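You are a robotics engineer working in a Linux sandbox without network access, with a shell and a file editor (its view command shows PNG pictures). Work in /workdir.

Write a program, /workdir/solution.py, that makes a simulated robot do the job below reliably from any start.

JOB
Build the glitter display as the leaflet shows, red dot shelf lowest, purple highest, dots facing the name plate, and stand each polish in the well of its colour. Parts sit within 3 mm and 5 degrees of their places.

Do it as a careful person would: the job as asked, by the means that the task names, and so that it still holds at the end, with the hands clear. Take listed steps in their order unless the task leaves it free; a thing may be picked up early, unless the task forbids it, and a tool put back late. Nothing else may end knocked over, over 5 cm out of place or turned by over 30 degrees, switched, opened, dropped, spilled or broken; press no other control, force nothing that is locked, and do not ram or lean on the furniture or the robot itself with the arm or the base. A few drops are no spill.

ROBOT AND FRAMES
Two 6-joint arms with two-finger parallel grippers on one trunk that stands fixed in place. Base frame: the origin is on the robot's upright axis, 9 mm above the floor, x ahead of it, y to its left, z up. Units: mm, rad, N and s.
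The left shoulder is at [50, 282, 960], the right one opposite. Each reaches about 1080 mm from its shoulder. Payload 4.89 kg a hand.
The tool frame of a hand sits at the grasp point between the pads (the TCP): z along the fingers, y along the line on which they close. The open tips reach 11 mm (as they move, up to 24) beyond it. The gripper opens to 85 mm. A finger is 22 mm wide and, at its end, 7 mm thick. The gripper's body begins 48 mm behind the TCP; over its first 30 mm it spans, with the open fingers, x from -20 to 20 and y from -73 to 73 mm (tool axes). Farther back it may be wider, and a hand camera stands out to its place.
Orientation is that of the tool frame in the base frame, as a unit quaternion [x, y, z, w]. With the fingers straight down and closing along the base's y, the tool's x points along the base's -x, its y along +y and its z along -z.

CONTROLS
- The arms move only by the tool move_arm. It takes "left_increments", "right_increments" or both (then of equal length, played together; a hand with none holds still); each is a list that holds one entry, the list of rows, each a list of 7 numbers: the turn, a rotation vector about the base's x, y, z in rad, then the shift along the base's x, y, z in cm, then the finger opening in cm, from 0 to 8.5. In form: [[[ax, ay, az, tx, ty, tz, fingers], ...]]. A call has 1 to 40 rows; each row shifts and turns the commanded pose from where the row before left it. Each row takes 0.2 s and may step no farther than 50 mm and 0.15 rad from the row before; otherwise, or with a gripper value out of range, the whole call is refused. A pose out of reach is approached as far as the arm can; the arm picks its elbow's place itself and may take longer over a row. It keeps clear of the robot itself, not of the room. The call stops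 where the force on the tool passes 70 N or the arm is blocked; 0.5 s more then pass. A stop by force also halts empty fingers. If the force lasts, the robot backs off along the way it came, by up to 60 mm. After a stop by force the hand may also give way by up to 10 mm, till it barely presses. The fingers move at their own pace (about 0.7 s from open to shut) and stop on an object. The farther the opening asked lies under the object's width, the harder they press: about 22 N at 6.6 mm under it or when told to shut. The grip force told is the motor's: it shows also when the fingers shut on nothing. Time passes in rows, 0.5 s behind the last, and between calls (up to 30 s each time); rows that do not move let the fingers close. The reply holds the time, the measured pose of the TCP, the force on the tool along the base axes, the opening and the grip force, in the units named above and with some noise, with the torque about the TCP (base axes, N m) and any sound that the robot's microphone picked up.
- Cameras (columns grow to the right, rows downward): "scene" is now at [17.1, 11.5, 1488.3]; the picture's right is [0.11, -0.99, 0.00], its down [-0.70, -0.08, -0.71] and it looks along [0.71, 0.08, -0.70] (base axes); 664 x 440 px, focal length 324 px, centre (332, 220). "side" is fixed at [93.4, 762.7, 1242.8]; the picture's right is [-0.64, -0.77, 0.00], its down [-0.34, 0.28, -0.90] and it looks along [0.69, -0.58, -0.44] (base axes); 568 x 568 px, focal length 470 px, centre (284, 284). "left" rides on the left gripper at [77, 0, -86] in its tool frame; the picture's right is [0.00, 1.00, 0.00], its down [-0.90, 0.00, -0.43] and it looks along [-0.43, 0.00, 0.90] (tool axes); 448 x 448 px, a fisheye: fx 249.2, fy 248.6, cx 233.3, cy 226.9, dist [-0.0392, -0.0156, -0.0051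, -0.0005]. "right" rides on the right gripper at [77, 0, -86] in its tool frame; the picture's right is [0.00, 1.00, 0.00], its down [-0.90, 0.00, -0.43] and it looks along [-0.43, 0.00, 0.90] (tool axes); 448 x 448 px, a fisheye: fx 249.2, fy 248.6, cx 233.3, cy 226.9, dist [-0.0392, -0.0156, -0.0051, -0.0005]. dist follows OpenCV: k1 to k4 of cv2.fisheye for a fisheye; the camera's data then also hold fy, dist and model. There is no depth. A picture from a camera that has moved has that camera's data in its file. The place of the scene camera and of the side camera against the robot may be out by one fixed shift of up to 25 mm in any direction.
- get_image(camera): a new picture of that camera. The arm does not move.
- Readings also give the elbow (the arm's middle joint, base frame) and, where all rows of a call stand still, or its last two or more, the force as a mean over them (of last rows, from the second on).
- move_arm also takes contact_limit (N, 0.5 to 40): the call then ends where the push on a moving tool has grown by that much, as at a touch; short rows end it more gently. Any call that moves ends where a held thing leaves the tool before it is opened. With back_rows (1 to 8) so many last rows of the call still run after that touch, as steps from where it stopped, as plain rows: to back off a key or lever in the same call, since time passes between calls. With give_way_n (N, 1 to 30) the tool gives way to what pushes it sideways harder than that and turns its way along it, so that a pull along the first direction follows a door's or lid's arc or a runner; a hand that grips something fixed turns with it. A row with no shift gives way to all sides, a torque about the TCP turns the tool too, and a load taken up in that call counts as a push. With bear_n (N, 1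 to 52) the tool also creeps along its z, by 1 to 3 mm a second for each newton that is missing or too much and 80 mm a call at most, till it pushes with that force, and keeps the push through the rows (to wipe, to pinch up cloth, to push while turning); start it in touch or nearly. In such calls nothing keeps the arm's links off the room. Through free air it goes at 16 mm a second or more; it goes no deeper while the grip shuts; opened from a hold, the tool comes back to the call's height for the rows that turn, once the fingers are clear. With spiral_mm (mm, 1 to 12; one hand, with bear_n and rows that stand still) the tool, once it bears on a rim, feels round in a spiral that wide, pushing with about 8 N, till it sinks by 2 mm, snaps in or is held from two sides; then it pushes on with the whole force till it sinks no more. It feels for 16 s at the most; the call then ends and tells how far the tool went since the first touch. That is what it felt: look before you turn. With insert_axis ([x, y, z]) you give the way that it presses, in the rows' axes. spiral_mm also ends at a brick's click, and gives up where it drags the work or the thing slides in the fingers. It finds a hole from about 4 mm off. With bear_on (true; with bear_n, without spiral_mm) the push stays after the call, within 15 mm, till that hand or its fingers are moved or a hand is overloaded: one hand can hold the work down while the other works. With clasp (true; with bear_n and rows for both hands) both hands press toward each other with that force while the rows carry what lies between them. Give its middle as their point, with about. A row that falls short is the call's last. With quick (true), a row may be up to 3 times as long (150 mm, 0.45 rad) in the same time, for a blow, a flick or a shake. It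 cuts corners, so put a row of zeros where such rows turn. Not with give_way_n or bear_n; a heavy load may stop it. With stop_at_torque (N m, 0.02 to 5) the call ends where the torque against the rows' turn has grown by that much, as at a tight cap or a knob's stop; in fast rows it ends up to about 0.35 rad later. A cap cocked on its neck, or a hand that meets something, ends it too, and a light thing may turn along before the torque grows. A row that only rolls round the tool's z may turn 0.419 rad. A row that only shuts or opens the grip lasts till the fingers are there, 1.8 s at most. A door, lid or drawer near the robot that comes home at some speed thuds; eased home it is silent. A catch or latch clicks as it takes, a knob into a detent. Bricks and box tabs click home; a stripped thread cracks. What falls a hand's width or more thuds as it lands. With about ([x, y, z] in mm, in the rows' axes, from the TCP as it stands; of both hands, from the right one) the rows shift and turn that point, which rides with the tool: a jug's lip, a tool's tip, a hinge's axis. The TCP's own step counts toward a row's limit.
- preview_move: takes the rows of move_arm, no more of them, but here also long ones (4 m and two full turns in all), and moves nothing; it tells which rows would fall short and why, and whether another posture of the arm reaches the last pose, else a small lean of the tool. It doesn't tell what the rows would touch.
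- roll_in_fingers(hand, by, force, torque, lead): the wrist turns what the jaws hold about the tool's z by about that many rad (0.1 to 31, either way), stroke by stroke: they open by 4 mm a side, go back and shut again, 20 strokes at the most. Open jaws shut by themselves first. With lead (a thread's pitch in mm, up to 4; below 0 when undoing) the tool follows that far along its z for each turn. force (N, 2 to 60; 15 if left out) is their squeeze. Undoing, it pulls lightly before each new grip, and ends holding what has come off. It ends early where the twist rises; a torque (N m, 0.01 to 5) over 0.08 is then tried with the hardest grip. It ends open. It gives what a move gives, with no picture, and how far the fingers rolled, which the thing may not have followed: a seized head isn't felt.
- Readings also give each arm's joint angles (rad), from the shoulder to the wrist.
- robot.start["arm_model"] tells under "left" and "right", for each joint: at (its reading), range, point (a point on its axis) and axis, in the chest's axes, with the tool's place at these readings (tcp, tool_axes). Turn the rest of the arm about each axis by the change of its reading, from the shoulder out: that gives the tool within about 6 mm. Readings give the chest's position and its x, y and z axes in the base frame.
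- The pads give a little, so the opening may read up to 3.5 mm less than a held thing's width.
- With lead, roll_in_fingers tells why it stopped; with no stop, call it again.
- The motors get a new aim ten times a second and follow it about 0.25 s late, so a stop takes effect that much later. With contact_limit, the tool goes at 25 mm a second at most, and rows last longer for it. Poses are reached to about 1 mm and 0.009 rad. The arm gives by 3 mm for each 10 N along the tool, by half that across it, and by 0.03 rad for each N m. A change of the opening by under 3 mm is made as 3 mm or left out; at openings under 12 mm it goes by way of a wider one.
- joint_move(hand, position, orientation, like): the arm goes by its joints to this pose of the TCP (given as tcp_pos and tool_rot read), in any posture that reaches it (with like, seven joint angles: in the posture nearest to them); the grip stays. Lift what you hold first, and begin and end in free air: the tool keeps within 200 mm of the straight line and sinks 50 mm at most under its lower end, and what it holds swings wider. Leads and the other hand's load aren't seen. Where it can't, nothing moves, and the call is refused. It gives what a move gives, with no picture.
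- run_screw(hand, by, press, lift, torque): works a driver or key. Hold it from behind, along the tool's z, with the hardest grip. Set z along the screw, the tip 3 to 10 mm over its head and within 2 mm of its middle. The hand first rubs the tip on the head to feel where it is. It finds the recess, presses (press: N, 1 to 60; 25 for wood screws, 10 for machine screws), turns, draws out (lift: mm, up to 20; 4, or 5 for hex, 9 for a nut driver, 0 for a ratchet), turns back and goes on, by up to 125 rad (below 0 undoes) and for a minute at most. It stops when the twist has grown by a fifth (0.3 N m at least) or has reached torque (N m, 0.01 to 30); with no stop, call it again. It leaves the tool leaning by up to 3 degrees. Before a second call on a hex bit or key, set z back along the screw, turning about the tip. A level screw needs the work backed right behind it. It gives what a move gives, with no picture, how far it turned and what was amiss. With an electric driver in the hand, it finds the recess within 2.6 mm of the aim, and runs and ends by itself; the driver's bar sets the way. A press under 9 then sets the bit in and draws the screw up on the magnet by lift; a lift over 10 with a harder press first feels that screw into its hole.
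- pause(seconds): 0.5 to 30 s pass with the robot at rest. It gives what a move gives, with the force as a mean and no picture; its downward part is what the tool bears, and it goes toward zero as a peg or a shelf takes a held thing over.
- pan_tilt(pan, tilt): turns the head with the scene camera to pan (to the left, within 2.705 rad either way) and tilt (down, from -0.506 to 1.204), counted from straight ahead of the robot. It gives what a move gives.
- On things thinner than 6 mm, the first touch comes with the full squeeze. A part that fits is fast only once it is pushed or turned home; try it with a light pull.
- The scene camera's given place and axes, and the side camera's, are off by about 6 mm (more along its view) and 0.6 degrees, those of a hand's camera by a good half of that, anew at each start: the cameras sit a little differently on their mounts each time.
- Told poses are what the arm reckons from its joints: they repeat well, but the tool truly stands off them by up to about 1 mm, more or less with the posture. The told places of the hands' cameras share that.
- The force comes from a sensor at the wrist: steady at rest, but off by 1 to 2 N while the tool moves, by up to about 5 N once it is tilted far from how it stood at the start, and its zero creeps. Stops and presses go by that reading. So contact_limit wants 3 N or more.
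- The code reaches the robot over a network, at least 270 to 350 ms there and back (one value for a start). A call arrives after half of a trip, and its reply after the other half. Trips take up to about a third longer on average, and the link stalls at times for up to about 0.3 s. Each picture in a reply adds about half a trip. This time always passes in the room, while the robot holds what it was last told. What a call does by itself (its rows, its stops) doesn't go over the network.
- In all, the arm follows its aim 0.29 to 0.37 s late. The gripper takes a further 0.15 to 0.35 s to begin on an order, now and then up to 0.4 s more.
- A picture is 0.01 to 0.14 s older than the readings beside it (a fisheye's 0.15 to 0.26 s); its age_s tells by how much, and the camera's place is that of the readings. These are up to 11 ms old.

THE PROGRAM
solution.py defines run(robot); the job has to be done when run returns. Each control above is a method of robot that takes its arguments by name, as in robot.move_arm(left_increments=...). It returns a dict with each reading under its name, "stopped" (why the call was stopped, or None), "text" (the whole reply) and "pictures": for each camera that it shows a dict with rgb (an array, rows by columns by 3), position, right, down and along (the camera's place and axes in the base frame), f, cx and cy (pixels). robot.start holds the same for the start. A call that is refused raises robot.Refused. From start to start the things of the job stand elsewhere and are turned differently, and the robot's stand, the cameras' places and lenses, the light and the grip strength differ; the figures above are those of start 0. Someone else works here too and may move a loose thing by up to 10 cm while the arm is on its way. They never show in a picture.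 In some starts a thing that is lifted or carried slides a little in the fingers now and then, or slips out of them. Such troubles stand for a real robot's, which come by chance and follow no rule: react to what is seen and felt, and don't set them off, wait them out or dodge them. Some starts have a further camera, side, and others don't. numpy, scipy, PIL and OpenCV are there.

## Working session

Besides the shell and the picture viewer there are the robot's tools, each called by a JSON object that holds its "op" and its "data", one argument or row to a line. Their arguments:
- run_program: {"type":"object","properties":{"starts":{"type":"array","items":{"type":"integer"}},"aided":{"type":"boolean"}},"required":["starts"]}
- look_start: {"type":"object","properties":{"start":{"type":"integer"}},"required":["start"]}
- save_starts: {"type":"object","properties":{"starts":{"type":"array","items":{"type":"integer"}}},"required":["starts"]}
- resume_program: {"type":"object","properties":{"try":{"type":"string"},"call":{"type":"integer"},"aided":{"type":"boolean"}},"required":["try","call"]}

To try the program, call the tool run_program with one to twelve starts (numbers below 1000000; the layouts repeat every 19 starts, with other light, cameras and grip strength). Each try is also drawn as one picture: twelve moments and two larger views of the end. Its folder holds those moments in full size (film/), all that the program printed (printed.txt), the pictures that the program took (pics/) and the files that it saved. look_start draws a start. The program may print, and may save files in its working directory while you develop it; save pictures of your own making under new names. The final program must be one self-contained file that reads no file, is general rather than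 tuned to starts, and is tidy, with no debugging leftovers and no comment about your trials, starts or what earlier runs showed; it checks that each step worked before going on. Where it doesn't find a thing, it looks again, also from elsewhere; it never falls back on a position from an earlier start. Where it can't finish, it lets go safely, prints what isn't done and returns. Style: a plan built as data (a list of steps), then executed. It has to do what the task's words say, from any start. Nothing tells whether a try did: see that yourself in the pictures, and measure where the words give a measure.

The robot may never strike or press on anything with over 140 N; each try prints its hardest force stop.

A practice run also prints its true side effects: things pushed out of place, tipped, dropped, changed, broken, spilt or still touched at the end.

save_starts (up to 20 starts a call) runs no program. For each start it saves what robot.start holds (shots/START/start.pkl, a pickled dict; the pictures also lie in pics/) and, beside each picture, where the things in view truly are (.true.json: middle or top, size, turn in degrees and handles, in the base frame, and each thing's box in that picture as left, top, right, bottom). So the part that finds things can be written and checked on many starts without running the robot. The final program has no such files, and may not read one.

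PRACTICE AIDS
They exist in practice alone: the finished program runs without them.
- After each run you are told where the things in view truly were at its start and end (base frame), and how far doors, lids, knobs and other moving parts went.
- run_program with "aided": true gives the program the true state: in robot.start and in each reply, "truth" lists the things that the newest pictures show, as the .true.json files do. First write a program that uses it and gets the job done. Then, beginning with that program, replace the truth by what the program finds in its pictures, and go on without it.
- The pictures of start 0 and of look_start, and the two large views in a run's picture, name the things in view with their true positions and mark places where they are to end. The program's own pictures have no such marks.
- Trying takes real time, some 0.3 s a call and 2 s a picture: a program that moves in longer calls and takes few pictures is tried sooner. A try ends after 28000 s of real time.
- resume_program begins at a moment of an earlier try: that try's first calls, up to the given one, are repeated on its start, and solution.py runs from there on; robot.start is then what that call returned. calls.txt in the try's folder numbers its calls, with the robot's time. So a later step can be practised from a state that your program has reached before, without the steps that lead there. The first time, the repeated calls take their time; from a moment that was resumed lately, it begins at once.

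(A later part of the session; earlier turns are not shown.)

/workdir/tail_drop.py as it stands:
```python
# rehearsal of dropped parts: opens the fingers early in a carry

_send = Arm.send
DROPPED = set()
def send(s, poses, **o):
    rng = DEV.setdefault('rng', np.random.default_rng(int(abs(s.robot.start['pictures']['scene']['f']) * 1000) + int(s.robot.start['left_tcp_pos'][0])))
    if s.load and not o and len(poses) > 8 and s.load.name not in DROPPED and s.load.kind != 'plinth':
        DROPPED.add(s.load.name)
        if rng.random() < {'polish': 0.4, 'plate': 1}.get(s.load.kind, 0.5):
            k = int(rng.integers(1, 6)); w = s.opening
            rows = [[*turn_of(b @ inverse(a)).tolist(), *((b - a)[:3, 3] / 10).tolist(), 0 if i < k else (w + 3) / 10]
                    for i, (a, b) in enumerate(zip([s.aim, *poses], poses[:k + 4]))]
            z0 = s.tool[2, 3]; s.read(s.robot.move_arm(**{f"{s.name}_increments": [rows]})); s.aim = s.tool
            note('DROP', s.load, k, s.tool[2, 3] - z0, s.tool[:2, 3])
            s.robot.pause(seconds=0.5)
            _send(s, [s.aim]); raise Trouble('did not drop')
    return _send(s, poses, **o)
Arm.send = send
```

View /workdir/pics/a.png

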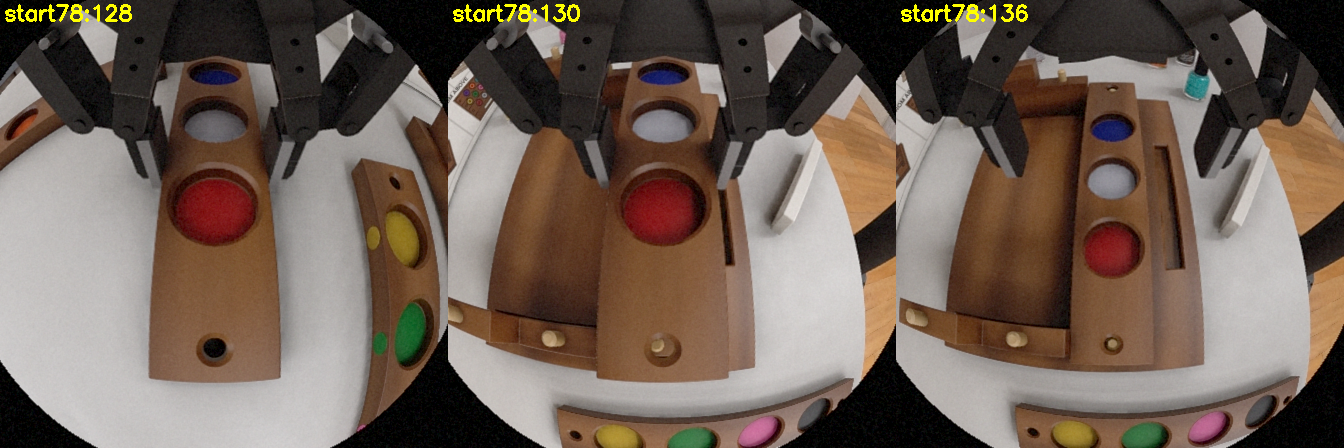

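```bash
cd /workdir && ls && diff solution.py final_v1.py && echo same && wc -l src/* && cat src/9_plan.py && cat src/2_shapes.py
```

```text
allplan.sh
botstat.py
build.py
cal0.py
cal1.py
calls.py
colstat.py
core.py
data.py
dev.py
drift.py
ed.py
end014.txt
end015.txt
end016.txt
endcheck.py
endpics.py
ev.sh
ev2.sh
events.py
exp_head.py
exp_ins.py
fakesim.py
final_v1.py
handstat.py
instat.py
lint.py
mc.py
mont.py
movestat.py
pick.py
pics
replay.py
runs
runviews.py
scorestat.py
shots
slidestat.py
slips.py
solution.py
spir.py
src
src_ctx4
src_old
start0
stat10.py
survey_views.py
t_det.py
t_end.py
t_first.py
t_flip.py
t_hand.py
t_hand2.py
t_ident.py
t_low.py
t_mem.py
t_plan.py
t_plate.py
t_sag.py
t_sag2.py
t_seat.py
t_views.py
tail.py
tail_drop.py
truthlib.py
vis0.py
same
   82 src/1_geometry.py
  265 src/2_shapes.py
   38 src/3_hand.py
  289 src/4_vision.py
  221 src/5_scene.py
  136 src/6_arm.py
  255 src/7_planner.py
  290 src/8_job.py
   64 src/9_plan.py
 1640 total
# ---------------------------------------------------------------------------------------------
# The plan
# ---------------------------------------------------------------------------------------------

@dataclass(eq=False)
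class Step:
    title: str
    action: callable
    needs: list                 # the steps that have to be done before
    part: Part = None           # the part that it builds in
    way_in: tuple = ((0, 0, HOVER), (0, 0, 13))     # the places that this part passes, from its seat
    needed: bool = True         # false if it only eases later steps
    limit: int = 16             # how often it may be tried
    tries: int = 0
    ran: bool = False           # whether its action has run to its end

    @property
    def done(self):
        return self.part.built if self.part else self.ran

    @property
    def strict(self):
        """Whether it can still afford to begin anew on a mere doubt."""
        return self.tries <= self.limit // 4

    @property
    def due(self):
        return not self.done and self.tries < self.limit and all(step.done for step in self.needs)


def make_plan():
    """The leaflet's steps in its order, with a look over the table before and a check after."""
    def build(name, shape, seat, needs, **manner):
        return Step(f"seat the {name}", Builder.bring, needs, Part(name, shape, seat), **manner)

    stock = [Step("find the parts", Builder.take_stock, [])]
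    cheeks = [build(f"{side} cheek", cheek_shape(), frame((x, CHEEK_Y, SLOT_FLOOR)), stock)
              for side, x in (("left", -CHEEK_X), ("right", CHEEK_X))]
    shelves = []
    for row, (y, z) in zip(ROWS, STEPS):
        shelves.append(build(f"{row[0]} dot shelf", shelf_shape(row), frame((0, CHEEK_Y + y, SLOT_FLOOR + z)),
                             cheeks + shelves, way_in=((0, -4, HOVER), (0, -4, 20), (0, 0, 17))))
    polishes = [build(f"{colour} polish", polish_shape(colour), shelf.part.seat @ frame((x, 0, WELL_FLOOR)), shelves)
                for shelf, row in zip(shelves, ROWS) for colour, x in zip(row, well_places(row))]
    plate = build("name plate", plate_shape(), frame((0, PLATE_Y, SLOT_FLOOR)), shelves)
    plan = [*stock, Step("bring the plinth into reach", Builder.place_plinth, stock, needed=False, limit=4)]
    for step in (*cheeks, *shelves, *reversed(polishes), plate):
        plan += [Step("clear the way", Builder.clear_the_way, step.needs, needed=False, limit=4), step]
    return plan + [Step("check the display", Builder.inspect, stock), Step("take the hands away", Builder.withdraw, [])]


def run(robot):
    plan = make_plan()
    builder = Builder(robot, [step.part for step in plan if step.part])
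    while step := next((step for step in plan if step.due), None):
        try:
            builder.recover()
            step.action(builder, step)
            step.tries, step.ran = step.tries + 1, True
        except Trouble as trouble:
            print(f"Trying to {step.title}: {trouble}")
            step.tries += trouble.weight
    undone = [step.title for step in plan if step.needed and not step.done]
    print("Not done: " + "; ".join(undone) if undone else "The display is built.")
# ---------------------------------------------------------------------------------------------
# The kit. Each shape has its origin in the middle of its foot and its front towards -y.
# ---------------------------------------------------------------------------------------------

ROWS = (("red", "silver", "navy"), ("gold", "green", "pink", "black"), ("purple", "orange", "teal"))
STEPS = ((-50, 22), (0, 50), (50, 78))
CHEEK_X, CHEEK_Y, PLATE_Y, SLOT_FLOOR = 114, 15, -82, 14
WELL_PITCH, WELL_RADIUS, WELL_FLOOR, WELL_RIM = 53.55, 18, 6.5, 14
UPRIGHT, ON_END = frame(), [frame(turn=side * np.pi / 2 * Y) for side in (-1, 1)]


def well_places(row):
    return (np.arange(len(row)) - (len(row) - 1) / 2) * WELL_PITCH


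def well_outline(x, eye):
    """The border of the coloured floor of a well: its own edge, or the rim that hides it."""
    ring = circle(24)
    for z, other in ((WELL_FLOOR, WELL_RIM), (WELL_RIM, WELL_FLOOR)):
        points = WELL_RADIUS * ring + (x, 0, z)
        crossing = eye + (points - eye) * (eye[2] - other) / (eye[2] - z)
        shows = norm(crossing - (x, 0, other)) < WELL_RADIUS
        yield points[shows], np.cross(Z, ring)[shows], ring[shows]


class Rod:
    """An upright cone about (x, y), from radius r0 at height z0 to r1 at z1."""

    def __init__(self, x, y, z0, z1, r0, r1, colour, free_ends):
        self.ends = np.array([(x, y, z0), (x, y, z1)], float)
        self.radii, self.colour, self.free_ends = (r0, r1), colour, free_ends

    def distance(self, points):
        (x, y, z0), (_, _, z1) = self.ends
        z = points[..., 2]
        across = np.hypot(points[..., 0] - x, points[..., 1] - y) - np.interp(z, (z0, z1), self.radii)
        along = np.maximum(z0 - z, z - z1)
        return np.where((across > 0) & (along > 0), np.hypot(across, along), np.maximum(across, along))

    def hides(self, eye, points):
        rays = eye - points
        nearest = np.sum((self.ends[0] - points)[:, :2] * rays[:, :2], 1) / (norm(rays[:, :2]) ** 2 + 1e-9)
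        low, high = np.sort((self.ends[:, 2, None] - points[:, 2]) / (rays[:, 2] + 1e-9), 0)
        way = np.clip(np.clip(nearest, low, high), 0, 1)
        return self.distance(points + way[:, None] * rays) < 0.01

    def outline(self, eye, up):
        toward = unit((eye - self.ends[0]) * (1, 1, 0))
        away = (eye - self.ends[0]) @ toward
        height, flare = self.ends[1, 2] - self.ends[0, 2], self.radii[1] - self.radii[0]
        graze = (self.radii[0] + flare * (eye[2] - self.ends[0, 2]) / height) / (away + 1e-9)
        if abs(graze) < 0.8:
            share = np.linspace(0.1, 0.9, int(height / 4))[:, None]
            for side in (-1, 1):
                out = graze * toward + side * np.sqrt(1 - graze ** 2) * np.cross(Z, toward)
                along = height * Z + flare * out
                yield self.ends[0] + self.radii[0] * out + share * along, along, out, self.colour
        for end in self.free_ends:
            ring = circle(int(8 + 1.5 * self.radii[end]))
            face = Z if end else -Z
            ring = ring[(ring @ toward > graze) != ((eye - self.ends[end]) @ face > 0)]
            yield self.ends[end] + self.radii[end] * ring, np.cross(Z, ring), ring + face, self.colour


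class Block:
    """A row of boxes of one width, each given as (from y, to y, height)."""

    def __init__(self, width, steps, colour):
        half = width / 2
        self.colour = colour
        self.boxes = [np.array([(-half, y0, 0), (half, y1, z)], float) for y0, y1, z in steps]
        tops = [(0, y, z) for y0, y1, z in steps for y in (y0, y1)]
        corners = np.array([(0, steps[0][0], 0), *tops, (0, steps[-1][1], 0)], float)
        following = np.roll(corners, -1, 0)
        faces = unit(np.cross(X, following - corners))
        self.edges = []
        for i, (a, b) in enumerate(zip(corners, following)):
            for start, end, other in ((a - half * X, b - half * X, -X), (a + half * X, b + half * X, X),
                                      (a - half * X, a + half * X, faces[i - 1])):
                along = unit(end - start)
                count = int(1.5 * np.sqrt(norm(end - start)))
                self.edges.append((np.linspace(start + 3 * along, end - 3 * along, count), along, faces[i], other))

    def distance(self, points):
        distances = []
        for low, high in self.boxes:
            beyond = np.maximum(low - points, points - high)
            inside = np.maximum(np.maximum(beyond[..., 0], beyond[..., 1]), beyond[..., 2])
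            distances.append(norm(np.maximum(beyond, 0)) + np.minimum(inside, 0))
        return np.min(distances, 0)

    def hides(self, eye, points):
        hidden = np.zeros(len(points), bool)
        for box in self.boxes:
            ways = (box[:, None] - points) / (eye - points + 1e-9)
            hidden |= np.maximum(ways.min(0).max(1), 0) < np.minimum(ways.max(0).min(1), 1)
        return hidden

    def outline(self, eye, up):
        for points, along, *faces in self.edges:
            lower, upper = sorted(faces, key=lambda face: face @ up)
            facing = [(eye - points[0]) @ face > 0 for face in (lower, upper)]
            # Of a white block, only the face that is lit from above looks white.
            if self.colour == "white" and upper @ up > 0.7 and facing[1]:
                yield points, along, lower + 0.1 * upper, "white"
            elif sum(facing) == 1:
                yield points, along, lower + upper, "no white" if self.colour == "white" else self.colour


@dataclass(eq=False)
class Shape:
    solids: list
    paints: list            # colour -> points that show it: for each rest, or one for all
    pinches: list           # (point between the pads, closing axis, width, cost)
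    rests: list             # the ways in which it can lie on the table, upright first
    symmetry: int = 1       # turns about z that look alike; 0 for a round thing
    hem: float = 11         # the fingers stay above this height
    play: float = 9         # they let go by opening so much wider than the part
    slack: float = 1.2      # it has gone home when the hand is so close to its reckoned height
    watched: bool = False   # whether a slide in the fingers can be told from the hand's camera
    wells: tuple = ()
    skin: np.ndarray = field(init=False)

    def __post_init__(self):
        skin = []
        for solid in self.solids:
            if isinstance(solid, Rod):
                skin += [end + radius * circle(8) for end, radius in zip(solid.ends, solid.radii)]
            else:
                skin += [grid(*(np.linspace(a, b, 2 + int((b - a) / 24)) for a, b in box.T)) for box in solid.boxes]
        self.skin = np.concatenate(skin)

    def distance(self, points):
        return np.min([solid.distance(points) for solid in self.solids], 0)

    def hides(self, eye, points):
        return np.any([solid.hides(eye, points) for solid in self.solids], 0)

    def level(self, pose):
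        """The height of its lowest point."""
        return apply(pose, self.skin)[:, 2].min()

    def set_down(self, pose, level):
        return shifted(pose, (level - self.level(pose)) * Z)

    def nearest_rest(self, pose):
        """The number of the rest that it is nearest to."""
        return np.argmax([rest[2, :3] @ pose[2, :3] for rest in self.rests])

    def paint_in(self, pose):
        return self.paints[self.nearest_rest(pose) % len(self.paints)]

    def levelled(self, pose):
        """The pose, tipped about the shape's middle into the nearest rest."""
        upward = [(turned @ self.rests[self.nearest_rest(turned)].T)[:3, 2] for turned in pose @ self.turns()]
        best = np.argmax(np.round(upward, 6) @ Z)
        turn = np.arccos(min(upward[best][2], 1)) * unit(np.cross(upward[best], Z))
        return nudged(pose @ self.turns()[best], np.r_[0, 0, 0, turn], frame(apply(pose, self.skin).mean(0)))

    def turns(self):
        """The turns about z after which it looks the same."""
        count = self.symmetry or 24
        return np.array([frame(turn=2 * np.pi * i / count * Z) for i in range(count)])

    def attitudes(self, rests, levels):
        """Poses in each of the rests and at each of the levels, turned all the ways that look different."""
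        spacing = 4 if self.symmetry else 12
        return [self.set_down(frame(turn=np.radians(yaw) * Z) @ rest, level) for rest, level in product(rests, levels)
                for yaw in range(0, 360 // (self.symmetry or 90) if rest is UPRIGHT else 360, spacing)]

    def cocked(self):
        """Poses, from its seat, in which one end has stayed on the seat's rim."""
        halves = self.skin[:, :2].max(0)
        half, longest = halves.max(), (X, Y)[halves.argmax()]
        return [frame((3 - half) * way, 4 / half * np.cross(way, Z)) @ frame(half * way)
                for way in ((longest, -longest) if self.symmetry else circle(6))]

    def outline(self, eye, up):
        """Points of the outline seen from eye, with their tangents, outward directions and inner colours."""
        lines = [line for solid in self.solids for line in solid.outline(eye, up)]
        if eye[2] > 40:
            lines += [(*line, colour) for x, colour in zip(well_places(self.wells), self.wells)
                      for line in well_outline(x, eye)]
        points, tangents, outward = (np.concatenate([np.broadcast_to(line[i], line[0].shape) for line in lines])
                                     for i in range(3))
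        colours = np.concatenate([np.full(len(line[0]), line[3]) for line in lines])
        shows = ~self.hides(eye, points + 0.6 * outward) | np.isin(colours, self.wells)
        return points[shows], tangents[shows], outward[shows], colours[shows]


def plinth_shape():
    beyond = np.r_[grid([-146, 146], range(-90, 91, 45), [20]), grid(range(-120, 121, 60), [-111, 111], [20])]
    paint = {"wood": grid(np.linspace(-131, 131, 7), np.linspace(-96, 96, 5), [20]), "no wood": beyond}
    walls = [((0, -95.2, 20), Y, 13.5, 0)] + [((x, 0, 20), X, 15.5, 1) for x in (-129.2, 129.2)]
    return Shape([Block(274, [(-102, 102, 22)], "wood")], [paint], walls, [UPRIGHT], hem=16, play=6)


def cheek_shape():
    solids = [Block(16, [(y - 25, y + 25, z) for y, z in STEPS], "wood")]
    solids += [Rod(0, y, z, z + 12.6, 4, 4, "peg", [1]) for y, z in STEPS]
    paint = {"wood": np.concatenate([grid([-4, 4], [y - 20, y + 20], [4, z - 4]) for y, z in STEPS]),
             "peg": np.array([(0, y, z + 8.0) for y, z in STEPS]),
             "no peg": np.concatenate([grid([0], [y - 14, y + 14], [z + 8]) for y, z in STEPS])}
    faces = [(-50, 11), (-12, 36), (10, 36), (38, 40), (38, 64), (50, 64), (63, 64)]
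    pinches = [((0, y, z), X, 16, (y - 19) ** 2 / 3000) for y, z in faces]
    pinches += [((0, 50, 68), Y, 50, 2), ((0, -18, 25), Z, 50, 1), ((0, -68, 11), Z, 22, 5)]
    return Shape(solids, [paint], pinches, [UPRIGHT, *ON_END], watched=True)


def shelf_shape(row):
    paint = {colour: 9 * circle(4) + (x, 0, 11) for x, colour in zip(well_places(row), row)}
    paint["wood"] = np.r_[grid([-122, -102, 102, 122], [-17, 17], [14]), grid(well_places(row[1:]), [-17, 17], [14])]
    paint["no wood"] = np.r_[grid(range(-120, 121, 80), [-33, 33], [14]), grid([-136, 136], [-12, 12], [14])]
    pinches = [((x, 0, 8), Y, 48, x ** 2 / 1200) for x in range(-60, 61, 15)]
    return Shape([Block(254, [(-24, 24, 16)], "wood")], [paint], pinches, [UPRIGHT], hem=2.5, wells=row, watched=True)


def plate_shape():
    along = np.linspace(-54, 54, 10)
    few = np.linspace(-54, 54, 5)
    top = {"white": grid(along, [-2, 2], [29]),
           "no white": np.r_[grid(few, [-14, 14], [29]), grid([-68, 68], [-2, 2], [29])]}
    ends = [{"white": grid([x], [-2, 2], [5, 12, 18, 25]),
             "no white": np.r_[grid([x], [-14, 14], [5, 15, 25]), grid([x], [0], [-8, 38])]} for x in (59, -59)]
    face = {"white": grid(along, [6], [4, 9]), "letters": grid(np.linspace(-40, 40, 9), [6], [20]),
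            "no white": np.r_[grid(few, [6], [-8, 38]), grid([-68, 68], [6], [8, 22])]}
    pinches = [((x, 0, 22), Y, 12, x ** 2 / 2500) for x in (-50, -42, -26.75, 0, 26.75, 42, 50)]
    pinches += [((x, 0, 15), Z, 30, 0) for x in (-30, 0, 30)]
    rests = [UPRIGHT, *ON_END, frame(turn=np.pi / 2 * X)]
    return Shape([Block(120, [(-6, 6, 30)], "white")], [top, *ends, face], pinches, rests, symmetry=2, hem=16, play=4)


def polish_shape(colour):
    solids = [Rod(0, 0, 7, 41, 15.6, 14.2, colour, [0]), Rod(0, 0, 42.5, 76.5, 9, 8.6, "black", [0, 1])]
    paint = {"cap": np.r_[5 * circle(3) + 56 * Z, -5 * circle(3) + 69 * Z],
             colour: np.r_[11 * circle(6) + 12 * Z, 11 * circle(6) + 26 * Z]}
    pinches = [((0, 0, 63), Y, 18.5, 0), ((0, 0, 20), Y, 32, 3), ((0, 0, 38.5), Z, 77, 5)]
    shape = Shape(solids, [paint], pinches, [UPRIGHT, frame(turn=1.62 * Y)], symmetry=0, hem=48, slack=5)
    shape.skin = np.r_[shape.skin, 17 * circle(8)]
    return shape


@dataclass(eq=False)
class Part:
    name: str
    shape: Shape
    seat: np.ndarray = None     # where it belongs, in the plinth's frame
    pose: np.ndarray = None     # where it was seen last
    found: bool = False         # whether it is known to be there still
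    built: bool = False         # whether it is in its seat

    @property
    def kind(self):
        return self.name.split()[-1]

    def distance(self, points):
        return self.shape.distance(local(self.pose, points))

    def distance_to(self, other):
        return min(a.distance(apply(b.pose, b.shape.skin)).min() for a, b in ((self, other), (other, self)))

    def hides(self, eye, points):
        return self.shape.hides(local(self.pose, eye), local(self.pose, points))
```

```bash
cd /workdir && cat endcheck.py && cat end016.txt | head -20 && cat build.py
```

```text
"""rows: start | plinth, cheek, cheek, plate, red, silver, navy, redshelf, gold, green, pink, black, goldshelf, purple, orange, teal (x y z each) | plinth yaw"""
import sys,numpy as np
np.set_printoptions(suppress=True,precision=1,linewidth=200)
P=53.55;Y=15
names='plinth cheekL cheekR plate red silver navy shelfR gold green pink black shelfG purple orange teal'.split()
nom=np.array([(0,0,0),(-114,Y,48.6),(114,Y,48.6),(0,-82,18),(-P,Y-50,58),(0,Y-50,58),(P,Y-50,58),(0,Y-50,33),(-1.5*P,Y,86),(-.5*P,Y,86),(.5*P,Y,86),(1.5*P,Y,86),(0,Y,61),(-P,Y+50,114),(0,Y+50,114),(P,Y+50,114)])
A=[]
for l in open(sys.argv[1]):
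    s,d=l.split('|'); p=np.array(d.replace(',',' ').split(),float).reshape(16,3)
    best=None
    for q in (p,p[[0,2,1,*range(3,16)]]):
        a,b=(q-q.mean(0))@[1,1j,0],(nom-nom.mean(0))@[1,1j,0]; r=np.sum(b*a.conj()); r/=abs(r)
        z=((q-q[0])@[1,1j,0])*r; e=np.c_[z.real,z.imag,q[:,2]-q[0,2]]-nom
        if best is None or abs(e).sum()<abs(best).sum(): best=e
    A.append(best); n=np.linalg.norm(best,axis=1); print(s,'worst %.1f'%n.max(),names[n.argmax()],best[n.argmax()])
A=np.array(A)
for n,m,s in zip(names,A.mean(0),A.std(0)): print(n,m,s)
76|855 116 756 871 229 805 869 1 805 773 115 774 822 168 814 822 116 814 821 62 814 821 116 789 872 196 842 870 141 842 870 89 842 870 35 842 870 115 817 921 169 870 919 116 870 920 61 870
77|889 143 757 872 257 805 876 29 805 970 145 775 926 91 815 924 144 815 924 198 815 924 144 790 875 63 843 875 117 843 875 170 843 873 223 843 874 143 818 825 88 871 825 142 871 824 195 871
78|832 9 747 837 -106 795 858 121 795 751 17 765 804 65 805 799 13 805 794 -41 805 798 13 780 855 87 833 850 34 833 845 -18 833 840 -72 833 848 8 808 902 57 861 897 3 861 893 -51 861
79|860 115 744 865 0 792 885 226 792 778 122 762 832 171 802 827 118 802 821 64 802 826 118 777 884 192 830 878 139 830 872 87 830 868 33 830 875 113 805 931 162 858 926 108 858 920 55 858
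80|881 50 759 766 52 808 992 18 808 893 131 777 940 75 817 888 85 817 834 91 817 887 84 792 959 23 845 906 32 845 853 39 845 799 46 845 879 35 820 925 -22 873 872 -14 873 819 -7 873
81|906 175 758 794 151 806 1021 167 806 900 256 776 957 211 816 904 207 816 850 205 816 905 208 791 988 164 844 935 161 844 882 157 844 827 152 844 907 159 819 964 113 872 912 110 872 858 107 872
82|836 39 756 848 -75 804 854 153 804 754 42 774 804 94 814 802 40 814 800 -13 814 801 41 789 853 120 842 851 66 842 850 13 842 849 -41 842 851 39 817 903 90 870 901 38 870 899 -16 870
83|802 205 758 801 320 807 832 94 807 720 193 776 760 253 816 768 199 816 776 147 816 767 199 791 807 287 844 813 233 844 821 180 844 828 126 844 817 207 819 859 266 872 867 213 872 874 160 872
84|903 158 758 930 46 807 905 272 807 821 149 776 863 207 816 869 154 816 874 101 816 868 154 791 910 239 844 914 186 844 920 133 844 927 79 844 917 159 819 961 218 872 967 165 872 973 111 872
85|812 211 758 838 99 807 816 326 807 730 203 776 773 260 816 778 208 816 784 154 816 778 208 791 821 293 844 825 238 844 831 185 844 835 130 844 827 213 819 872 270 872 877 217 872 883 164 872
import glob,sys
src=''.join(open(f).read() for f in sorted(glob.glob('/workdir/src/[0-9]*.py'))).rstrip()+'\n'
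clean=''.join(l for l in src.splitlines(True) if '#DBG' not in l)
dev=src+open('/workdir/tail.py').read()
open('/workdir/core.py','w').write(clean); open('/workdir/dev.py','w').write(dev)
if len(sys.argv)>1: open('/workdir/solution.py','w').write({'dev':dev,'final':clean,'drop':dev+open('/workdir/tail_drop.py').read()}[sys.argv[1]])
```

```bash
cd /workdir && cat end014.txt end015.txt end016.txt > /tmp/all.txt && python3 endcheck.py /tmp/all.txt && cat src/8_job.py
```

```text
57 worst 3.0 silver [-0.4  3.   0. ]
58 worst 2.4 orange [-1.9 -0.9 -1. ]
59 worst 2.1 silver [1.9 0.8 0. ]
60 worst 1.7 purple [-1.6 -0.8  0. ]
61 worst 2.6 silver [0.  2.6 0. ]
62 worst 1.6 red [0.4 1.5 0. ]
63 worst 1.6 purple [ 1.4 -0.7  0. ]
64 worst 1.8 shelfR [ 1.  -1.5  0. ]
65 worst 2.2 green [ 1.2 -1.8  0. ]
66 worst 1.9 navy [0.1 1.9 0. ]
67 worst 1.7 orange [1.3 1.1 0. ]
68 worst 2.4 pink [ 1.  2. -1.]
69 worst 2.4 red [-0.3  2.1 -1. ]
70 worst 2.5 silver [-1.  2. -1.]
71 worst 2.0 red [-0.4  1.9  0. ]
72 worst 2.3 gold [-1.8  1.5  0. ]
73 worst 2.2 navy [-0.6  1.9 -1. ]
74 worst 2.3 gold [-1.2  2.   0. ]
75 worst 1.4 black [-0.5 -1.3  0. ]
76 worst 2.4 red [1.8 1.7 0. ]
77 worst 1.6 pink [ 0.5 -1.5  0. ]
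78 worst 2.0 silver [-0.9  1.8  0. ]
79 worst 2.1 gold [1.4 1.6 0. ]
80 worst 2.0 red [-1.1  1.6  0. ]
81 worst 3.0 silver [-0.3  2.9  0. ]
82 worst 1.5 red [-0.5  1.4  0. ]
83 worst 1.5 black [ 1.5 -0.   0. ]
84 worst 1.2 cheekL [ 0.9 -0.7  0.4]
85 worst 2.5 black [2.5 0.2 0. ]
plinth [0. 0. 0.] [0. 0. 0.]
cheekL [0.  0.2 0. ] [0.5 0.5 0.5]
cheekR [-0.   0.2  0. ] [0.5 0.5 0.5]
plate [0.1 0.2 0. ] [0.6 0.5 0. ]
red [ 0.   0.9 -0.2] [0.7 0.9 0.4]
silver [ 0.1  1.1 -0.2] [0.9 0.9 0.4]
navy [ 0.2  0.9 -0.2] [0.6 0.8 0.4]
shelfR [-0.1  0.4  0. ] [0.7 0.7 0. ]
gold [ 0.   0.6 -0.2] [0.8 0.9 0.4]
green [ 0.1  0.1 -0.2] [0.9 0.9 0.4]
pink [-0.   0.3 -0.2] [0.7 0.9 0.4]
black [ 0.3  0.3 -0.2] [0.9 0.9 0.4]
shelfG [-0.2  0.1  0. ] [0.5 0.6 0. ]
purple [-0.1  0.2 -0.2] [0.8 0.8 0.4]
orange [-0.1  0.2 -0.2] [0.8 0.7 0.4]
teal [ 0.1  0.3 -0.2] [0.7 0.7 0.4]
# ---------------------------------------------------------------------------------------------
# What the robot does
# ---------------------------------------------------------------------------------------------

# Where the left hand's camera looks from (x, y, tilt), at first and when a part is still missing.
SURVEYS = ([(720, 120, 0.26), (840, 180, 0.17), (720, 340, 0.26), (840, 460, 0.17), (720, 560, 0.26),
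            (620, 380, 0.1), (620, 100, 0.1)],
           [(540, 300, 0), (660, 10, 0), (820, 20, 0.4), (900, 320, 0.5), (860, 640, 0.35), (620, 700, 0.1)])


class Builder:
    def __init__(self, robot, parts):
        self.arms = [Arm(robot, name) for name in ("left", "right")]
        self.parts, self.scene = parts, Scene(parts)
        self.planner = Planner(self.arms, self.scene)
        self.searches = 0       # how often it has looked around
        self.vanished = []      # the parts that the last survey did not find
        self.slid = False       # whether the plinth has had its one slide

    # The actions that the plan is made of

    def take_stock(self, step):
        self.find(self.scene.plinth)
        self.scene.mark_ground()

    def place_plinth(self, step):
        """Slides the plinth a little on the table if the arms could hardly build on it where it lies."""
        plinth, framework = self.scene.plinth, [part for part in self.parts if part.kind in ("cheek", "shelf")]
        self.find(plinth)
        move = None if self.slid else self.planner.plinth_move(framework)
        if move:
            note('MOVE', plinth, move)  #DBG
            self.take(move, step)
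            try:
                self.slid = True
                move.arm.feel([move.goal @ move.holding], 25)
            finally:
                travelled = (move.arm.tool @ move.arm.held - plinth.pose)[:3, 3] * (1, 1, 0)
                self.scene.put(plinth, shifted(plinth.pose, travelled))
                self.let_go(move.arm)
            self.scene.measure(plinth, [move.arm.look()])

    def clear_the_way(self, step):
        """Moves those parts to handy spots that the display would cut off before their turn comes."""
        self.find(self.scene.plinth)
        for part in self.scene.loose():
            if self.planner.gets_cut_off(part):
                self.carry(self.planner.next_move(part, direct=False), step)

    def bring(self, step):
        """Takes the step's part to its seat, or one stage on its way there."""
        self.find(step.part, self.scene.plinth)
        if not step.part.built:
            self.carry(self.planner.next_move(step.part), step)

    def inspect(self, step):
        """Checks from several sides that the polishes, and so the shelves under them, and the plate still sit right."""
        plinth = self.scene.plinth
        self.find(plinth)
        views = self.look_around(apply(plinth.pose, np.array([(0, -30, 0)]))[0])
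        self.scene.measure(plinth, views)
        self.scene.check_seats([part for part in self.parts if part.built and part.kind in ("polish", "plate")], views)

    def withdraw(self, step):
        self.make_room(None)

    # Looking

    def look_from(self, arm, x, y, tilt):
        """A picture with the camera high over (x, y)."""
        pose = frame(turn=-tilt * Y) @ DOWN
        pose = shifted(pose, (x, y, arm.root[2] + 110) - pose[:3, :3] @ arm.told_mount[:3, 3])
        self.travel(arm, self.planner.in_free_air(arm, pose))
        return arm.picture()

    def look_around(self, place):
        """Views of a place from four sides, and from other sides each time."""
        arm = min(self.arms, key=lambda arm: norm(place - arm.root) - 100 * arm.is_out())
        self.searches += 1
        sides = np.roll(circle(16), self.searches % 4, 0)[::4]
        return [arm.view(self.look_from(arm, *(place + side * (75, 100, 0) - 65 * X)[:2], 0.2)) for side in sides]

    def look_closely(self, arm, tool, over_first=False):
        """Views of what is at this tool pose, from aside and from over it."""
        side = np.sign(-tool[:3, 1] @ self.scene.plinth.pose[:3, 1]) or 1
        aside = arm.rolled(tool @ frame((-50, 90 * side, -100)), arm.roll(tool))
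        views = []
        for pose in [aside, shifted(tool, HOVER * Z)][::-1 if over_first else 1]:
            self.travel(arm, self.planner.in_free_air(arm, pose))
            views.append(arm.look())
        return views

    def survey(self):
        """Looks over the whole table, and again from elsewhere if a part is still missing."""
        views = []
        for stations in SURVEYS:
            for arm in self.arms:
                pictures = [self.look_from(arm, x, arm.side * y, tilt) for x, y, tilt in stations]
                if arm.mount is arm.told_mount:
                    arm.mount = calibrate(pictures, arm.told_mount)
                views += map(arm.view, pictures)
            if self.scene.table is None:
                self.scene.find_table(views)
            if self.scene.table is not None:
                self.scene.identify(views, (480, -800), (1250, 900), fallen=stations is SURVEYS[-1])
            if not self.scene.missing():
                return

    def search_near(self, place):
        """Looks for missing parts around a place, and then for neighbours that they have knocked aside."""
        views, low, high = self.look_around(place), place[:2] - 280, place[:2] + 280
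        neighbours = self.scene.loose()
        self.scene.identify(views, low, high, fallen=True)
        self.scene.review(neighbours, views)
        if not all(part.found for part in neighbours):
            self.scene.identify(views, low, high, fallen=True)

    def find(self, *needed):
        """Looks for the parts that have left their places, first near them and then everywhere."""
        searched = [part for part in self.vanished if part not in needed]
        while strays := [part for part in self.scene.missing() if part.pose is not None and part not in searched]:
            searched.append(strays[0])
            self.search_near(strays[0].pose[:3, 3])
            note('refound', strays[0], strays[0].found, strays[0].built)  #DBG
        if not all(part.found for part in needed):
            self.survey()
            self.vanished = self.scene.missing()
        for part in needed:
            if not part.found:
                raise Impasse(f"the {part.name} is not to be seen")

    # Handling

    def make_room(self, arm):
        for other in self.arms:
            if other is not arm and other.is_out():
                other.follow(self.planner.route(other, other.home))

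    def travel(self, arm, goal):
        self.make_room(arm)
        arm.follow(self.planner.route(arm, goal), settle=2)

    def take(self, move, step):
        arm, part, expected = move.arm, move.part, move.part.pose
        views = self.look_closely(arm, expected @ move.taking)
        self.scene.measure(part, views)
        around = [other for other in self.scene.loose() if other is not part]
        if step.strict:
            self.scene.review(around, views)
        if gap(part.shape, expected, part.pose) > 6 or not all(other.found for other in around):
            raise Trouble("something has been moved")
        tool = part.pose @ move.taking
        arm.grip(move.opening)
        arm.feel([shifted(tool, 35 * Z), shifted(tool, 3 * Z), tool], 6)
        if arm.height_over(tool) > 2.5:
            raise Trouble("the fingers met something on their way down")
        arm.grip(0)
        note('grip', part, arm.opening)  #DBG
        if abs(arm.opening - move.width) > 3.5:
            self.scene.lose(part)
            raise Trouble("the fingers did not get hold of it")
        miss = inverse(arm.tool) @ tool
        arm.load, arm.origin = part, part.pose
        arm.held = frame(miss[:3, 3] * (1, 0, 1), turn_of(miss) * Y) @ inverse(move.holding)

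    def seen_in_hand(self, arm, view, held, reaches):
        """The fit of the load to the view, with its pose in the tool frame."""
        pads = view.tool @ frame((fingertip(arm.opening) - 11) * Z)
        fit = self.scene.fit(arm.load, view.tool @ held, [view], freedom=IN_HAND, pivot=pads, reaches=reaches)
        note('hand', arm.load, fit, view.tool @ held, pads)  #DBG
        return replace(fit, pose=inverse(view.tool) @ fit.pose)

    def check_hold(self, arm, step):
        """A first look at the load, which may have been pushed along while the fingers came down."""
        fit = self.seen_in_hand(arm, arm.look(), arm.held, (5, 3, 2, 2))
        if fit.edges < 0.7 and step.strict:
            self.scene.lose(arm.load)
            arm.load = None
            raise Trouble("it does not sit in the fingers as it should")
        return fit

    def slide_since(self, at_first, arm, view, step):
        """How the load has slid in the fingers since the first look at it, if it has."""
        now = self.seen_in_hand(arm, view, at_first.pose, (12, 9, 7, 5, 3, 2, 2))
        if now.edges < 0.45 * at_first.edges and step.strict:
            raise Trouble("it hangs askew in the fingers")
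        if gap(arm.load.shape, at_first.pose, now.pose) > 4.5: note('SLID', arm.load, gap(arm.load.shape, at_first.pose, now.pose))  #DBG
        return now.pose @ inverse(at_first.pose) if gap(arm.load.shape, at_first.pose, now.pose) > 4.5 else None

    def put_down(self, arm, goal):
        tool = goal @ inverse(arm.held)
        self.travel(arm, shifted(tool, 20 * Z))
        arm.feel([shifted(tool, 8 * Z), shifted(tool, -5 * Z)], 4)

    def insert(self, arm, home, way_in, doubtful):
        """Lowers the load into its seat, pressing and then feeling round if need be; tells whether it went home."""
        slack = arm.load.shape.slack
        arm.feel([*(shifted(home, offset) for offset in way_in), shifted(home, -4 * Z)], 5)
        note('insert', arm.load, arm.height_over(home), (arm.tool - home)[:2, 3])  #DBG
        if (doubtful or arm.height_over(home) > slack) and arm.height_over(home) < 18:
            arm.press(22, give_way_n=1.5)
            note('press', arm.load, arm.height_over(home), (arm.tool - home)[:2, 3], np.degrees(norm(turn_of(arm.tool @ inverse(home)))))  #DBG
            if arm.height_over(home) > slack:
                arm.press(2, spiral_mm=4)
                note('spiral', arm.load, arm.height_over(home), (arm.tool - home)[:2, 3])  #DBG
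        return arm.height_over(home) < slack + 0.6

    def put_in(self, move, step, at_first):
        """Takes the load into its seat, allowing for a slide in the fingers and for a shift of the plinth."""
        arm, part, plinth = move.arm, move.part, self.scene.plinth
        seat, way_in = inverse(plinth.pose) @ move.goal, np.array(step.way_in) @ plinth.pose[:3, :3].T
        taken = arm.held
        self.travel(arm, shifted(move.goal @ inverse(taken), way_in[0]))
        for _ in range(2):
            view = arm.look()
            slide = self.slide_since(at_first, arm, view, step) if part.shape.watched else None
            arm.held = taken if slide is None else slide @ taken
            part.pose = view.tool @ arm.held
            self.scene.measure(plinth, [view])
            home = plinth.pose @ seat @ inverse(arm.held)
            if self.insert(arm, home, way_in, doubtful=slide is not None):
                return
            way_out = [shifted(arm.aim, 5 * Z), *(shifted(home, offset) for offset in way_in[::-1])]
            arm.follow([pose for pose in way_out if pose[2, 3] >= way_out[0][2, 3]], settle=2)
        raise Trouble("it would not go into its seat")

    def let_go(self, arm):
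        """Opens the fingers just enough, rises, and opens them wide."""
        play, arm.load = arm.load.shape.play if arm.load else 9, None
        if arm.asked == 0:
            arm.grip(min(arm.opening + play, WIDE))
        way = [arm.drawn_in(shifted(arm.aim, rise * Z)) for rise in (10, 25, HOVER)]
        arm.follow([*way, self.planner.in_free_air(arm, way[-1])])
        arm.grip(WIDE)

    def carry(self, move, step):
        """Carries out a move; where it goes wrong, the planner is told to prefer another grasp."""
        note('MOVE', move.part, move)  #DBG
        arm, part, tools = move.arm, move.part, [move.part.pose @ move.taking, move.goal @ move.holding]
        try:
            self.take(move, step)
            at_first = self.check_hold(arm, step) if part.shape.symmetry and self.scene.stands(part) else None
            if move.final:
                self.put_in(move, step, at_first)
                self.scene.build_in(part)
            else:
                self.put_down(arm, move.goal)
                self.scene.put(part, move.goal)
        except Trouble:
            self.planner.failed.append(tools[bool(arm.load)])
            raise
        self.leave(move)

    def leave(self, move):
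        """Lets go of the part, and checks by sight that it has been left where it should be."""
        arm, part = move.arm, move.part
        try:
            self.let_go(arm)
            views = self.look_closely(arm, move.goal @ move.holding, over_first=True)
        except Trouble:
            self.scene.lose(part)
            raise
        if move.final:
            with suppress(Trouble):
                self.scene.measure(self.scene.plinth, views)
            self.scene.check_seats([part], views)
        else:
            self.scene.measure(part, views)

    def put_back(self, arm):
        """Puts the load down where it came from, or else on whatever is under it."""
        try:
            self.put_down(arm, arm.origin)
        except Trouble:
            arm.feel([arm.load.shape.set_down(arm.aim @ arm.held, self.scene.table) @ inverse(arm.held)], 4)

    def recover(self):
        """Brings both hands into free air, open and empty."""
        for arm in self.arms:
            if arm.load:
                with suppress(Trouble):
                    if arm.opening > EMPTY:
                        self.put_back(arm)
                pose = arm.tool @ arm.held
                arm.load.pose = pose if arm.opening > EMPTY else arm.load.shape.set_down(pose, self.scene.table)
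                self.scene.lose(arm.load)
            if arm.asked < WIDE:
                self.let_go(arm)
```

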